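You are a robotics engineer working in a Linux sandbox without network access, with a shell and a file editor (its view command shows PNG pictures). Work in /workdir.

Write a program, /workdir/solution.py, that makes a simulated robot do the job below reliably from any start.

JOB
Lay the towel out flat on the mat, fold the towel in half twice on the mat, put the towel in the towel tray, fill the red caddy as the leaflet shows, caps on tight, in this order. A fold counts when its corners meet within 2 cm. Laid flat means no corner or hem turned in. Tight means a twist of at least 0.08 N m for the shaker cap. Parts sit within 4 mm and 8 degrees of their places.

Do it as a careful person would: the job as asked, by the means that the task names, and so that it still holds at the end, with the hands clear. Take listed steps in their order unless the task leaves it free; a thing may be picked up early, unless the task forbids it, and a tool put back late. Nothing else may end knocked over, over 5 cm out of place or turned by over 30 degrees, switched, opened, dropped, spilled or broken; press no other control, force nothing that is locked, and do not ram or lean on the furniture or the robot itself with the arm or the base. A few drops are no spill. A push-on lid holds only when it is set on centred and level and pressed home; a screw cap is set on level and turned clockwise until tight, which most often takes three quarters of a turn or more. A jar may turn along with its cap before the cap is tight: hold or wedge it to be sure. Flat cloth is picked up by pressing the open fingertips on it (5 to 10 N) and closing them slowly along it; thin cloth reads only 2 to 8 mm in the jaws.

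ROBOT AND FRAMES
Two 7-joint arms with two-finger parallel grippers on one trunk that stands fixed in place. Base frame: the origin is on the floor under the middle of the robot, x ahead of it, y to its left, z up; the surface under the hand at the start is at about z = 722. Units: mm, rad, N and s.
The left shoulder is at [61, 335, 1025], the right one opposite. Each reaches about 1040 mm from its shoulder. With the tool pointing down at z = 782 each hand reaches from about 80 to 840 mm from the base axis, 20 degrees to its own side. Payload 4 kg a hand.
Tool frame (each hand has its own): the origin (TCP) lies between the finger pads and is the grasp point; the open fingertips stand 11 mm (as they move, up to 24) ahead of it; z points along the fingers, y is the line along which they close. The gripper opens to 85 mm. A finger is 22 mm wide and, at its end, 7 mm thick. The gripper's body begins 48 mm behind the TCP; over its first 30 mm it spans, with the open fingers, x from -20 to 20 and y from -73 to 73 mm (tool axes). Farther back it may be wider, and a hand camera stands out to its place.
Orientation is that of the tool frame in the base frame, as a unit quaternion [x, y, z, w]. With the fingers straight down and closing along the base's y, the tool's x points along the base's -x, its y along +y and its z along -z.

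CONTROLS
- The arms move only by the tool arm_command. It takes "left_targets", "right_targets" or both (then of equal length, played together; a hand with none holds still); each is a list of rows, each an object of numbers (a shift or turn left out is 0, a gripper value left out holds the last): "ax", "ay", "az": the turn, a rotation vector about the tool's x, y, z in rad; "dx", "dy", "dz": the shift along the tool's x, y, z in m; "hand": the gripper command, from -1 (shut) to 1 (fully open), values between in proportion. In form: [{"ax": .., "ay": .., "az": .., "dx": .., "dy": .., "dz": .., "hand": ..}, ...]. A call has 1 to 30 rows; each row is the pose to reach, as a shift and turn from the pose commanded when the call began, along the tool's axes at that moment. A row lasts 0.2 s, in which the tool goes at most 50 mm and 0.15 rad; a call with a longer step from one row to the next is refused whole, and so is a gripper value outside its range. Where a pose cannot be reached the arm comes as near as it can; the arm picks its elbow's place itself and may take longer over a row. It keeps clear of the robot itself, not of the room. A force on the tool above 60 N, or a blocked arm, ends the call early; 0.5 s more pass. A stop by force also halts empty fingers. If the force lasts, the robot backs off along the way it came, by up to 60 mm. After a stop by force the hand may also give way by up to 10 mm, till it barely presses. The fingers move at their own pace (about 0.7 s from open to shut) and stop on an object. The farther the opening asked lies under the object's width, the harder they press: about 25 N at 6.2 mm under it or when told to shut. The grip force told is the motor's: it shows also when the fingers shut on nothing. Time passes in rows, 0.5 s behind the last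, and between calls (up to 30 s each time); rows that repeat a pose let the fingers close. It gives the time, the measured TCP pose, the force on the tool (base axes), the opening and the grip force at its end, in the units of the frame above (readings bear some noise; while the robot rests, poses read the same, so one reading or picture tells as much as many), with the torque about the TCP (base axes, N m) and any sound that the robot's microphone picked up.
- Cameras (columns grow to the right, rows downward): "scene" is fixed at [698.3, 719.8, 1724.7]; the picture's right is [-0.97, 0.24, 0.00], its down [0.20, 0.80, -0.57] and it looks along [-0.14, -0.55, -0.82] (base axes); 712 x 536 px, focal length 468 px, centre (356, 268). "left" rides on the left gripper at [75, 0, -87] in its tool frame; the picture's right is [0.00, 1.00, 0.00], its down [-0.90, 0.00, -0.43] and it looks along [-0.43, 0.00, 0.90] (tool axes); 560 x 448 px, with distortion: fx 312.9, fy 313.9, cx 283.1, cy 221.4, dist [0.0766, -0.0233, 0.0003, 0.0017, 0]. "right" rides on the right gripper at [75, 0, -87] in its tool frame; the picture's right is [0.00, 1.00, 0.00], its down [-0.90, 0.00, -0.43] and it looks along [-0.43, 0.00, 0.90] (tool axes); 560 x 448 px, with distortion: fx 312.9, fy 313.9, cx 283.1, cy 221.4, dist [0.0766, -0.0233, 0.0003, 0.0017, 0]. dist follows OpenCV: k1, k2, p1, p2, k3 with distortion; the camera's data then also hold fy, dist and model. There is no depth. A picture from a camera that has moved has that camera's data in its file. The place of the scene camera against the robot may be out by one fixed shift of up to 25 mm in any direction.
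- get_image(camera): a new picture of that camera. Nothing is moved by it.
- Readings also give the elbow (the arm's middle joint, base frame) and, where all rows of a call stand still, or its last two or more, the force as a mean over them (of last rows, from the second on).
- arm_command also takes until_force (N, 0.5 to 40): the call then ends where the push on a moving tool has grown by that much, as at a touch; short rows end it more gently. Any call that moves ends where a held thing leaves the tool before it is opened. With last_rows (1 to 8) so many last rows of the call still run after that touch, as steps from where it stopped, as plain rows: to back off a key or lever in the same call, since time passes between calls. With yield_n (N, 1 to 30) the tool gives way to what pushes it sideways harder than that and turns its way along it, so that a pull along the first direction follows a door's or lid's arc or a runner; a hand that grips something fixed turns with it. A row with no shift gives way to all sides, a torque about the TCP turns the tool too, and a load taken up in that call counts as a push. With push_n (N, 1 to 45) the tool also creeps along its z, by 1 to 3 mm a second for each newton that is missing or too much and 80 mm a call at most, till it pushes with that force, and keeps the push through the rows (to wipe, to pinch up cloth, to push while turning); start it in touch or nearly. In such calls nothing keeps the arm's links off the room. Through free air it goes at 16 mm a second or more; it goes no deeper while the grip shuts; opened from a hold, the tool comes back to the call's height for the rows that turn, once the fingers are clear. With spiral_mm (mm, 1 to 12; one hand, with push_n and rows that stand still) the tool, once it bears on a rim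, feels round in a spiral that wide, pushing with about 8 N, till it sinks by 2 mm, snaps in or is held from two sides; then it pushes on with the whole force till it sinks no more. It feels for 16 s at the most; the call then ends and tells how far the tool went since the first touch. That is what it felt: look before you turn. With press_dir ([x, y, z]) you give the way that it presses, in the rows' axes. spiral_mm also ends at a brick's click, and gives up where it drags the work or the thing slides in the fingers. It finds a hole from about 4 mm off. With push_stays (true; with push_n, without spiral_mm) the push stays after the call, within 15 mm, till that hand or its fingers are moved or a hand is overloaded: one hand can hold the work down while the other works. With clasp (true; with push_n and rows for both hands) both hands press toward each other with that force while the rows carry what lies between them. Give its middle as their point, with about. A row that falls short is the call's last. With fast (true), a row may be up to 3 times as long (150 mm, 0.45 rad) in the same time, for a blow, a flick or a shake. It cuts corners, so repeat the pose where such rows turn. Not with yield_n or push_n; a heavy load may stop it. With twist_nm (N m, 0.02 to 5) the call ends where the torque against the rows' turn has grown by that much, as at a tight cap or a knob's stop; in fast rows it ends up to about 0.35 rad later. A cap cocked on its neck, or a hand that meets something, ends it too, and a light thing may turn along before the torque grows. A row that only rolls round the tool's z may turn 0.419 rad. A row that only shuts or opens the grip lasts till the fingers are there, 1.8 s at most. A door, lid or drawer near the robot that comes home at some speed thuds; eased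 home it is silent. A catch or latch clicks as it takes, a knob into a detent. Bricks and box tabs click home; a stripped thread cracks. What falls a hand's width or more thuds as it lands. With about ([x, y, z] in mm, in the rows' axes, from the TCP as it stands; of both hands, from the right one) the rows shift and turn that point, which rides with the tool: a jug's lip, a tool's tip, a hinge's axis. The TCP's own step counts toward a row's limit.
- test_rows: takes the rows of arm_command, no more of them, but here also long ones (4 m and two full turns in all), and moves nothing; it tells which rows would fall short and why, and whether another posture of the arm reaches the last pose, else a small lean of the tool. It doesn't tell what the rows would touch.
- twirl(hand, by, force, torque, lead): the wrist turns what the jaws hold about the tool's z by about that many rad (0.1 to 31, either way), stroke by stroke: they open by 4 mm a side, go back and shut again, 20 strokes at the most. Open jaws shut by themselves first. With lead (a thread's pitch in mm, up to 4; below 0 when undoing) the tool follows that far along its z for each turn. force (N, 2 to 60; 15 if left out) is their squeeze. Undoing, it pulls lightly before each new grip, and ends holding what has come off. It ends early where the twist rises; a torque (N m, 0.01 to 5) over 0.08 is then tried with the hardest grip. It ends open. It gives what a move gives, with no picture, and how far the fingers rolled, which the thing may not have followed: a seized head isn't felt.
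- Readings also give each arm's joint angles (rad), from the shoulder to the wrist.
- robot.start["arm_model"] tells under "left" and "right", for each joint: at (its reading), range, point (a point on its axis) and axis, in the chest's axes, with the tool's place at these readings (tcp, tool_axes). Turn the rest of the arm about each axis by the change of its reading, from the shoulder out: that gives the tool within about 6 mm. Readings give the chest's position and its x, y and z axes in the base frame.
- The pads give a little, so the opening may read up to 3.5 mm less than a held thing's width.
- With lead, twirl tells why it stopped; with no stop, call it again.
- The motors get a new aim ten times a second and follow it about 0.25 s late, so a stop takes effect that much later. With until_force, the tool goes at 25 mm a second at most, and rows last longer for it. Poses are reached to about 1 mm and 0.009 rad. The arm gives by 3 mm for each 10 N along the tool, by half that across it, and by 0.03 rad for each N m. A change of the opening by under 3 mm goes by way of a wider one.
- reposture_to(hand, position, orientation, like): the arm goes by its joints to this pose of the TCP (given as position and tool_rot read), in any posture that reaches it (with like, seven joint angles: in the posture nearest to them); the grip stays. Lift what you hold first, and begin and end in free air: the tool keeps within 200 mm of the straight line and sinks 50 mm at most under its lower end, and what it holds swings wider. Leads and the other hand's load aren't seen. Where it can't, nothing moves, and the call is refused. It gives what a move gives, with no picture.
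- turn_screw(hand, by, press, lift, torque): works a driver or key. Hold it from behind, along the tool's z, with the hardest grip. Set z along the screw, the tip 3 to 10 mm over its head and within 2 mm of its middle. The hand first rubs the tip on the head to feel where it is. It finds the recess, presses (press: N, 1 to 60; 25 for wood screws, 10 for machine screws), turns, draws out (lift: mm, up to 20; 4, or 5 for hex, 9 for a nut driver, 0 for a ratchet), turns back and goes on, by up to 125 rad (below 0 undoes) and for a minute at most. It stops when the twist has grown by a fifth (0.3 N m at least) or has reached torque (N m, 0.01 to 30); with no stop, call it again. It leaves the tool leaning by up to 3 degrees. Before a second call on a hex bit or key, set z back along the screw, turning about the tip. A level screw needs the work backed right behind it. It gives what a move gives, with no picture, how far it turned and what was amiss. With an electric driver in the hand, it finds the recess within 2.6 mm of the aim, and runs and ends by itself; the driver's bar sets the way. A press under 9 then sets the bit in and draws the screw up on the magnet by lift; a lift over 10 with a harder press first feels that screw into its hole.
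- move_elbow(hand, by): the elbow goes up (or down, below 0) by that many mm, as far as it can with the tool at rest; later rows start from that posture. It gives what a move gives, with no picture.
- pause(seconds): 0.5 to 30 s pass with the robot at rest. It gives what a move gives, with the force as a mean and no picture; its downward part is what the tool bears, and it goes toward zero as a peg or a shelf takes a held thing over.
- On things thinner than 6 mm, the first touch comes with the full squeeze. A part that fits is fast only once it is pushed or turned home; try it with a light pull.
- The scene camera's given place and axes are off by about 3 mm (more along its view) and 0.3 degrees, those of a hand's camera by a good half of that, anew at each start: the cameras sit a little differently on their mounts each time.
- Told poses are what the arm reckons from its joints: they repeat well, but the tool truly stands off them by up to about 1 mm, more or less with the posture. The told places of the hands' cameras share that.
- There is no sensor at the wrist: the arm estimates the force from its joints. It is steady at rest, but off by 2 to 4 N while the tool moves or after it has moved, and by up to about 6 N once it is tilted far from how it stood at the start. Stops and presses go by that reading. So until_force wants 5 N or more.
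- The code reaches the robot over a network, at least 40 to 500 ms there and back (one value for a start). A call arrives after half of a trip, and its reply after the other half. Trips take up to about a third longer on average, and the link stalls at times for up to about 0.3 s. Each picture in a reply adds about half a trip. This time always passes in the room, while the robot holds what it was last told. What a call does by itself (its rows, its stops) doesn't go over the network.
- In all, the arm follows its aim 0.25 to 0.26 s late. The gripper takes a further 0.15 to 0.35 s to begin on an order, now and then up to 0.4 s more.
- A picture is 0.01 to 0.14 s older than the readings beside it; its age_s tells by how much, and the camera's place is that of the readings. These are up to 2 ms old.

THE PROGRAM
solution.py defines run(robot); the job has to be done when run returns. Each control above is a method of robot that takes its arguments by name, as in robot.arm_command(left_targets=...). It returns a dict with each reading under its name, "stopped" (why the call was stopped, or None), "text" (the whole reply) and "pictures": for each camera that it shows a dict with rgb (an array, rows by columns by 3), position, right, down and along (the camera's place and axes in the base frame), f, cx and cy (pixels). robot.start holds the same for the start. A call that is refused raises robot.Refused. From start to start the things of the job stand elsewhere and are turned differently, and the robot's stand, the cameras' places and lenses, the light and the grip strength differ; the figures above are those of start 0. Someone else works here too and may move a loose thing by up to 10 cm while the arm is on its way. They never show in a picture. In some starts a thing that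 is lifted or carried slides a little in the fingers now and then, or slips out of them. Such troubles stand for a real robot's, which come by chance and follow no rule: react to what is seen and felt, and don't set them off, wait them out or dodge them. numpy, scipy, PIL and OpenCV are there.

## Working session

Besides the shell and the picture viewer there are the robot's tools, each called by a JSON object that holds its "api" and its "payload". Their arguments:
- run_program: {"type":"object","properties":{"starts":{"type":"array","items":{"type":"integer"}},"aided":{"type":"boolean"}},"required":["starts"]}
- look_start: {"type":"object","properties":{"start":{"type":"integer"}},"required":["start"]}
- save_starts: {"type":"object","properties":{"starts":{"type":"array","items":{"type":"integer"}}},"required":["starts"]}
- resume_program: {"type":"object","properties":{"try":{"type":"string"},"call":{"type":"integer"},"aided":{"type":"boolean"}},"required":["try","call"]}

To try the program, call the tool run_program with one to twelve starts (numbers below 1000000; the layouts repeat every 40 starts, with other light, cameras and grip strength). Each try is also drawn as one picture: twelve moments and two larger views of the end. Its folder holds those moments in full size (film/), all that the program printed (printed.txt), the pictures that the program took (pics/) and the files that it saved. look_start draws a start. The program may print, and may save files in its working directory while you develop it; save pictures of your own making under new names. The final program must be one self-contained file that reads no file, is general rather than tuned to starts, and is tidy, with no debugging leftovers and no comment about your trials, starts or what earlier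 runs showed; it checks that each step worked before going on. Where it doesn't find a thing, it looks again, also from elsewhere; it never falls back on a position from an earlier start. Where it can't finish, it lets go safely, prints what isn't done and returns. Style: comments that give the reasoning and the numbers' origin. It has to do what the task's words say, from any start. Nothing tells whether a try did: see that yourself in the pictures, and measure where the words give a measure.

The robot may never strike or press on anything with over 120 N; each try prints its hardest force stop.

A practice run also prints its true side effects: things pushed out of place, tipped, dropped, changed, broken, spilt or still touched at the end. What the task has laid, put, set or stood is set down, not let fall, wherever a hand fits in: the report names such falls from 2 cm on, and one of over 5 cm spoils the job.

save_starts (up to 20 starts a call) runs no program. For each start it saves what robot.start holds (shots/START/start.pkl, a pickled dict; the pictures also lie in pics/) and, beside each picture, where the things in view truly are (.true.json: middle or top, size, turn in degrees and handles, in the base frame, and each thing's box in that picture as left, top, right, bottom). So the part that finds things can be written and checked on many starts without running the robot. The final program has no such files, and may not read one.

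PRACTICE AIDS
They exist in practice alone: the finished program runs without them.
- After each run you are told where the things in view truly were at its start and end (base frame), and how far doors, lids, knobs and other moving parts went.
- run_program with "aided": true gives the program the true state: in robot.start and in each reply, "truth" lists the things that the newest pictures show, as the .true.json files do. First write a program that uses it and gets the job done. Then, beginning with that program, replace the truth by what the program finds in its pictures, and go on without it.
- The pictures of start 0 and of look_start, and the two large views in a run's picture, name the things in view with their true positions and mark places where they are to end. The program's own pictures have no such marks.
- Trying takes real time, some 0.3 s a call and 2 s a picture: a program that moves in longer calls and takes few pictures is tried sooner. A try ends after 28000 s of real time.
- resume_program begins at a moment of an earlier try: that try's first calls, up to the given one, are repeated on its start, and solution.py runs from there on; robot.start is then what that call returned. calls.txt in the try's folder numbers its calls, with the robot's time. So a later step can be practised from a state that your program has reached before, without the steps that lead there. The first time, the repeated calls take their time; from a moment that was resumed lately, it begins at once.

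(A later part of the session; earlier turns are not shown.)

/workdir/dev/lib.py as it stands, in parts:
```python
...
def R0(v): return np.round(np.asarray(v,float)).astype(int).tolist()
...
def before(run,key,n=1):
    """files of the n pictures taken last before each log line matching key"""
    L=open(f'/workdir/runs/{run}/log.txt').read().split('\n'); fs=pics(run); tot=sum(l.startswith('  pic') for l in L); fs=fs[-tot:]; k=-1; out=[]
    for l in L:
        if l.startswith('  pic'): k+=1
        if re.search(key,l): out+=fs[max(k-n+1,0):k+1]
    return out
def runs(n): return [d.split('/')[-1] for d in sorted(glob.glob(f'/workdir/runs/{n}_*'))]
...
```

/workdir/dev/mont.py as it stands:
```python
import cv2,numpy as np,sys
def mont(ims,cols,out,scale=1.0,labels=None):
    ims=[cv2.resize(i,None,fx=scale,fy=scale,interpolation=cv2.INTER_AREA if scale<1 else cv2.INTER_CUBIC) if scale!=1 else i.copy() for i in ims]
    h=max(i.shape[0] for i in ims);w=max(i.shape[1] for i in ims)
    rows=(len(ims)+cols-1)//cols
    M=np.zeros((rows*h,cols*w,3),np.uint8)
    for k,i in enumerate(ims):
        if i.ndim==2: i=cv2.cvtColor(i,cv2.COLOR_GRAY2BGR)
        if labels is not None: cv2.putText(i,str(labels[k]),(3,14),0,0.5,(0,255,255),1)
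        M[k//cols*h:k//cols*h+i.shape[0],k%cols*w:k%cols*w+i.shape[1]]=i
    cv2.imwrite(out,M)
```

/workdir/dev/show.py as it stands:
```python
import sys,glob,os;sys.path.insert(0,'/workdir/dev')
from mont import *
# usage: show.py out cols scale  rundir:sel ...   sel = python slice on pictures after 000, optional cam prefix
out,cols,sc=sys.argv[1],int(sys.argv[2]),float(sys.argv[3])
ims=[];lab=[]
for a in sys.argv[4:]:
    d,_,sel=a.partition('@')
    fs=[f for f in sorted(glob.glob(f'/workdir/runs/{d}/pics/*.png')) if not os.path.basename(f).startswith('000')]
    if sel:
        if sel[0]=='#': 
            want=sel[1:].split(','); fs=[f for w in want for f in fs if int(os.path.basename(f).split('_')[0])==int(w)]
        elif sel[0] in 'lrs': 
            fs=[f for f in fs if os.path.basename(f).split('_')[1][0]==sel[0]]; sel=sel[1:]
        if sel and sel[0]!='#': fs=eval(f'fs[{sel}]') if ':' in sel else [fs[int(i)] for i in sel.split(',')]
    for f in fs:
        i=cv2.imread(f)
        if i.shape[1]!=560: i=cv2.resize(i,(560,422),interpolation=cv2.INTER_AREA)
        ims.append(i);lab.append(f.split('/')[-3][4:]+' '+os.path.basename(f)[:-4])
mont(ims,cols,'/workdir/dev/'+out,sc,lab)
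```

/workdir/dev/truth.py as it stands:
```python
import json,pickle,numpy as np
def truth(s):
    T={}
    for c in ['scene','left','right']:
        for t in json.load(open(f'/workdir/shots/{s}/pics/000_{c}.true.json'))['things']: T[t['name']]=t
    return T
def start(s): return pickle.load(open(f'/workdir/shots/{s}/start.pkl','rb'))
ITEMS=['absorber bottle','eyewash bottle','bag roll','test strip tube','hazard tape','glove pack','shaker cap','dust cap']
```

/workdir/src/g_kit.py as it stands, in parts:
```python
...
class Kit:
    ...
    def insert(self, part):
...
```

View /workdir/dev/a.png

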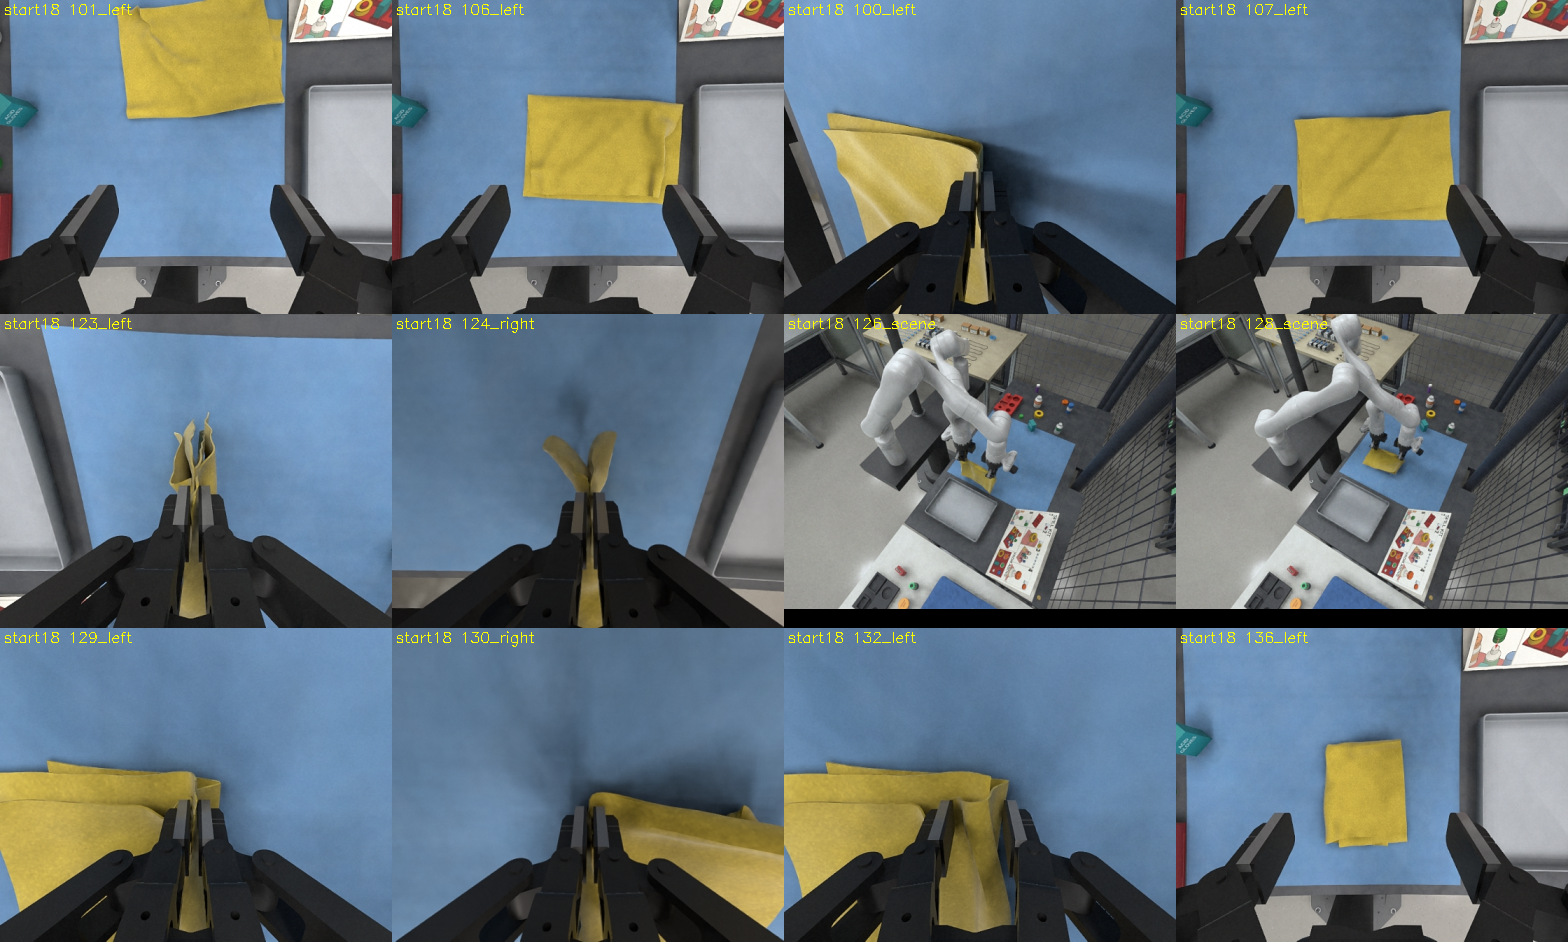

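```bash
cd /workdir && for s in 16 25 36; do echo == $s; awk '/R variant/{f=1} f' runs/018_start$s/log.txt | grep -E 'edge_middle \[|push_n|hanging|laid|pic|R fold' | cut -c1-170 | head -14; done; grep -v '^  \[' runs/015_start18/log.txt | head -8 | cut -c1-170; grep push_n runs/015_start18/log.txt runs/016_start18/log.txt | cut -c1-200
```

```text
== 16
  pic 19 left T [[755,65,723],[760,-222,725],[368,-233,724],[373,62,723]] 0.96 737.0
< edge_middle [[368.7, -87.7], np.float64(296.19)]
  pic 20 right T [[755,65,723],[760,-222,725],[368,-233,724],[373,62,723]] 0.96 737.0
< edge_middle [[759.8, -77.5], np.float64(293.59)]
  [218|500] n10 l [383,-87,748]>[383,-90,748] w2.9 F[0,0,7] r [745,-78,749]>[746,-78,748] w2.5 F[1,0,6] {'push_n': 7.0} 
@ hanging
  pic 21 right T [[761,-72,757],[757,-87,754],[364,-110,758],[369,-106,755]] 0.16 901.0
@ laid
  pic 22 left T [[761,-204,753],[758,-218,751],[365,-213,761],[368,-198,758]] 0.16 903.0
  pic 23 right T [[761,-209,753],[757,-222,752],[365,-211,761],[368,-199,758]] 0.16 903.0
  pic 24 right T [[764,-201,723],[754,-239,724],[386,-216,723],[386,-197,723]] 0.31 754.0
R fold1 [19, 39, 369, 370, 378, 378] open 0.31 top 754.0 [[0, 0, 723], [-10, -38, 724], [-378, -15, 723], [-378, 4, 723]]
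== 25
  pic 20 left T [[369,77,724],[357,-211,723],[753,-224,723],[754,61,724]] 0.99 731.0
< edge_middle [[363.7, -66.5], np.float64(293.2)]
  pic 21 right T [[369,77,724],[357,-211,723],[753,-224,723],[754,61,724]] 0.99 731.0
< edge_middle [[750.8, -81.1], np.float64(293.72)]
  [225|572] n10 l [378,-67,748]>[378,-68,748] w2.8 F[0,0,7] r [736,-80,749]>[738,-80,748] w2.8 F[1,1,7] {'push_n': 7.0} 
@ hanging
  pic 22 right T [[362,-65,758],[362,-70,757],[759,-73,755],[751,-66,763]] 0.12 901.0
@ laid
  pic 23 left T [[265,-162,723],[263,-173,723],[661,-169,723],[655,-148,723]] 0.5 749.0
  pic 24 right T [[265,-162,723],[263,-173,723],[661,-169,723],[655,-148,723]] 0.5 749.0
  pic 25 right T [[265,-163,723],[263,-173,723],[661,-169,723],[655,-149,723]] 0.51 749.0
R fold1 [10, 21, 390, 393, 396, 398] open 0.51 top 749.0 [[0, 0, 723], [-2, -10, 723], [396, -6, 723], [390, 14, 723]]
== 36
  pic 16 left T [[374,79,727],[361,-214,723],[755,-232,723],[763,57,725]] 0.99 730.0
< edge_middle [[365.9, -65.8], np.float64(288.86)]
  pic 17 right T [[374,79,727],[361,-214,723],[755,-232,723],[763,57,725]] 0.99 730.0
< edge_middle [[757.0, -87.9], np.float64(287.99)]
  [200|508] n10 l [380,-67,748]>[381,-68,748] w3.0 F[-1,0,7] r [742,-87,749]>[744,-87,747] w3.0 F[0,1,7] {'push_n': 7.0} 
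@ hanging
  pic 18 right T [[365,-59,756],[371,-61,757],[764,-97,757],[758,-94,756]] 0.12 901.0
@ laid
  pic 19 left T [[363,-154,772],[367,-156,772],[760,-195,761],[754,-193,761]] 0.12 916.0
  pic 20 right T [[362,-155,771],[367,-157,772],[760,-196,761],[755,-195,762]] 0.11 916.0
  pic 21 right T [[341,-153,723],[351,-188,726],[715,-200,723],[717,-191,723]] 0.31 769.0
R fold1 [9, 36, 364, 366, 377, 378] open 0.31 top 769.0 [[0, 0, 723], [10, -35, 726], [374, -47, 723], [376, -38, 723]]
towel left [[757, -232, 723], [772, 42, 723], [378, 52, 723], [392, -243, 727]] 0.95 745.0
{'left': array([1.57, 0.  , 0.  ]), 'right': array([-1.57,  0.  ,  0.  ])}
W 253.61445148098323
towel scene [[595, -230, 734], [588, 55, 750], [575, 47, 747], [566, -242, 766]] 0.08 946.0
towel left [[588, -230, 733], [579, 55, 749], [568, 47, 746], [562, -243, 766]] 0.07 946.0
towel right [[582, -230, 733], [580, 55, 749], [569, 47, 746], [557, -242, 767]] 0.07 946.0
towel scene [[405, -223, 732], [396, 61, 748], [389, 53, 744], [373, -236, 761]] 0.09 942.0
towel scene [[400, -233, 723], [404, 59, 726], [395, 42, 730], [434, -247, 730]] 0.5 756.0
runs/015_start18/log.txt:  [135|21] n10 l [575  33 748]>[576.7,31.0,747.3] w2.8 F[0.2,-2.1,7.1] r [ 575 -224  748]>[574.0,-222.6,747.5] w2.8 F[-0.5,-0.7,7.2] {'push_n': 7} 
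runs/016_start18/log.txt:  [182|99] n10 l [431 -96 748]>[432.4,-97.4,749.5] w8.0 F[1.5,-0.6,6.8] r [582 -90 748]>[583.4,-90.4,747.9] w3.6 F[-0.9,0.7,7.0] {'push_n': 7} 
```

```bash
cd /workdir && cat > dev/t3.py <<'E'
from lib import *
ims=[];lab=[]
for r in runs('018'):
    for k,f in enumerate(before(r,'^R flat')):
        ims.append(cv2.imread(f)[20:330,130:430]);lab.append(r[9:]+'/'+str(k))
mont(ims,7,'/workdir/dev/a.png',0.8,lab)
E
cd dev && python3 t3.py
```

```text
(no output)
```

View /workdir/dev/a.png

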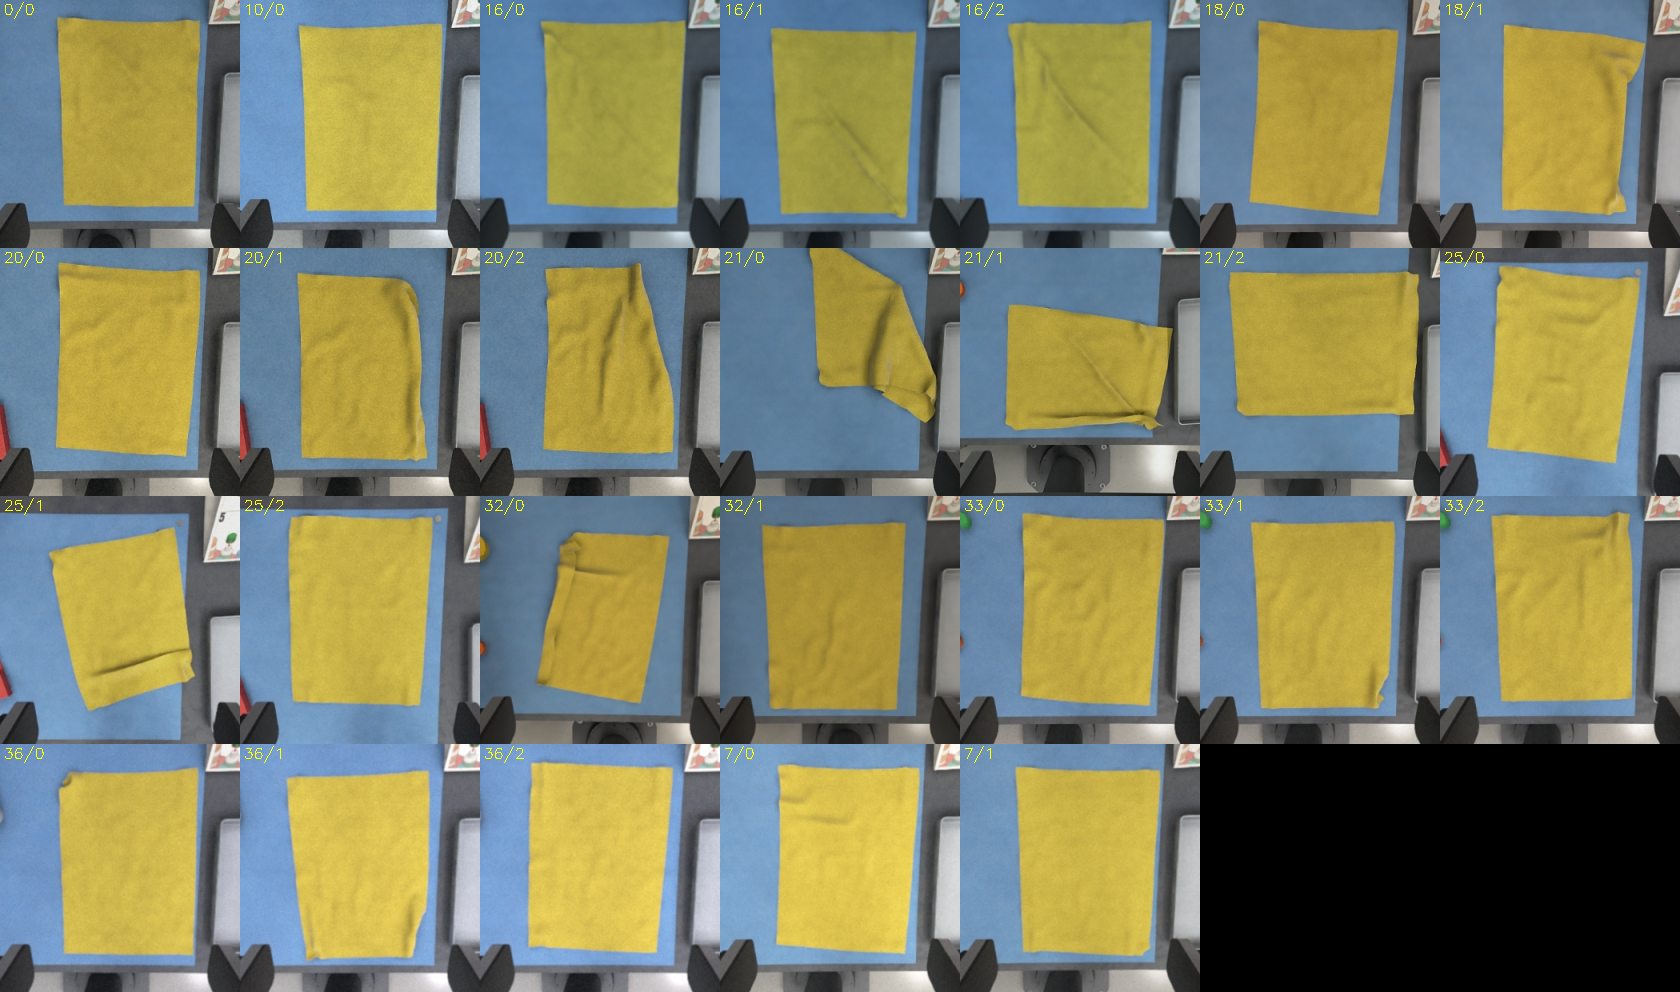

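```bash
cd /workdir && python3 - <<'E'
import sys;sys.path.insert(0,'dev')
from lib import *
s=start(0); print(np.round(s['arm_model']['left']['range'],2).tolist())
for n in (3,37,20,33,8,26,27):
    T=truth(n); cy=T['mat']['top'][1]; print(n,T['mat']['top'][:2],R0(T['towel']['centre']),[(k[:6],R0(T[k]['centre'][:2])) for k in ITEMS if k in T and T[k]['centre'][1]<cy+200])
print([k for k in truth(0)])
E
awk '/change_to_edge/{f=1} f' runs/018_start21/log.txt | head -24 | cut -c1-200; python3 dev/show.py a.png 3 0.8 018_start21@-8,-7,-6 018_start0@-2 018_start32@-3 018_start36@-8
```

```text
[[-3.05, 3.05], [-2.2, 2.2], [-3.05, 3.05], [0.03, 2.53], [-3.05, 3.05], [-2.04, 2.04], [-3.05, 3.05]]
3 [600.0, 55.0] [789, 144, 744] [('bag ro', [816, 198])]
37 [600.0, 5.0] [705, 156, 745] [('bag ro', [760, 92])]
20 [600.0, 5.0] [740, 95, 741] []
33 [600.0, 5.0] [726, 143, 741] [('shaker', [503, 196])]
8 [600.0, 5.0] [707, 120, 743] [('absorb', [648, 116])]
26 [550.0, 55.0] [662, 156, 741] [('absorb', [591, 139])]
27 [600.0, 55.0] [759, 213, 743] [('glove ', [646, 187])]
['towel', 'mat', 'tray', 'spill kit caddy', 'absorber bottle', 'eyewash bottle', 'bag roll', 'test strip tube', 'hazard tape', 'glove pack', 'shaker cap', 'dust cap']
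> change_to_edge 503.24
  [76|224] n6 l [650,120,1000]>[651,122,1001] w1.6 F[-2,-1,-1] r [650,-383,1000]>[650,-382,1000] w1.6 F[1,4,0]  
  [79|234] n10 l [450,120,850]>[451,122,850] w1.6 F[0,-2,-1] r [450,-383,850]>[449,-382,849] w1.6 F[0,4,2]  
  [81|242] n5 r [420,-222,765]>[419,-221,765] w1.6 F[1,1,1]  
  [83|252] n1 r [420,-222,765]>[419,-221,765] w50.4 F[1,2,0]  
  [84|258] n3 r [420,-222,895]>[419,-222,895] w50.4 F[2,2,-3]  
  [88|276] n18 r [563,-64,920]>[562,-63,920] w85.1 F[0,0,-1]  
  pic 15 right T [[462,129,883],[516,-25,733],[396,-279,721],[535,-158,725]] 0.27 883.0
  [90|286] n4 r [485,-2,809]>[484,-1,810] w50.4 F[2,1,-1]  
  [92|292] n3 r [485,-2,748]>[484,-1,749] w50.4 F[1,2,1]  
  [95|310] n10 r [473,20,748]>[473,23,751] w5.3 F[-1,0,15] {'push_n': 7.0} 
  [96|318] n3 r [501,2,860]>[500,0,852] w1.6 F[1,2,-3]  
< change_to_edge True
> draw_flat 1 {'left': 1.4, 'right': 0.0} 190
  [100|337] n11 l [380,2,1176]>[380,4,1176] w1.6 F[0,-2,0] r [380,-176,1176]>[380,-175,1169] w1.6 F[0,0,-2]  
> tauten 310.0
  [101|342] n10 l [380,68,1176]>[380,12,1175] w1.6 F[0,-4,-1] r [380,-242,1176]>[380,-183,1170] w1.6 F[0,3,-1] {'until_force': 6.0} ["stopped in row 3 (right hand): the force on the tool changed by as
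< tauten 187.87
  [103|349] n4 l [267,7,1146]>[267,8,1147] w1.6 F[2,-2,0] r [267,-180,1146]>[266,-181,1146] w1.6 F[0,3,-2]  
  [108|372] n23 l [737,7,749]>[737,9,750] w1.6 F[0,-2,1] r [737,-180,749]>[736,-185,749] w1.6 F[-1,4,3]  
  [111|382] n11 r [737,-207,749]>[735,-212,745] w54.5 F[0,2,-1] {'push_n': 5.0} 
  [113|386] n1 l [737,7,749]>[737,10,750] w50.8 F[0,-1,0]  
  [115|389] n3 l [724,14,859]>[724,16,858] w50.4 F[1,0,1] r [735,-212,855]>[735,-214,853] w54.1 F[2,2,-1]  
< draw_flat True
```

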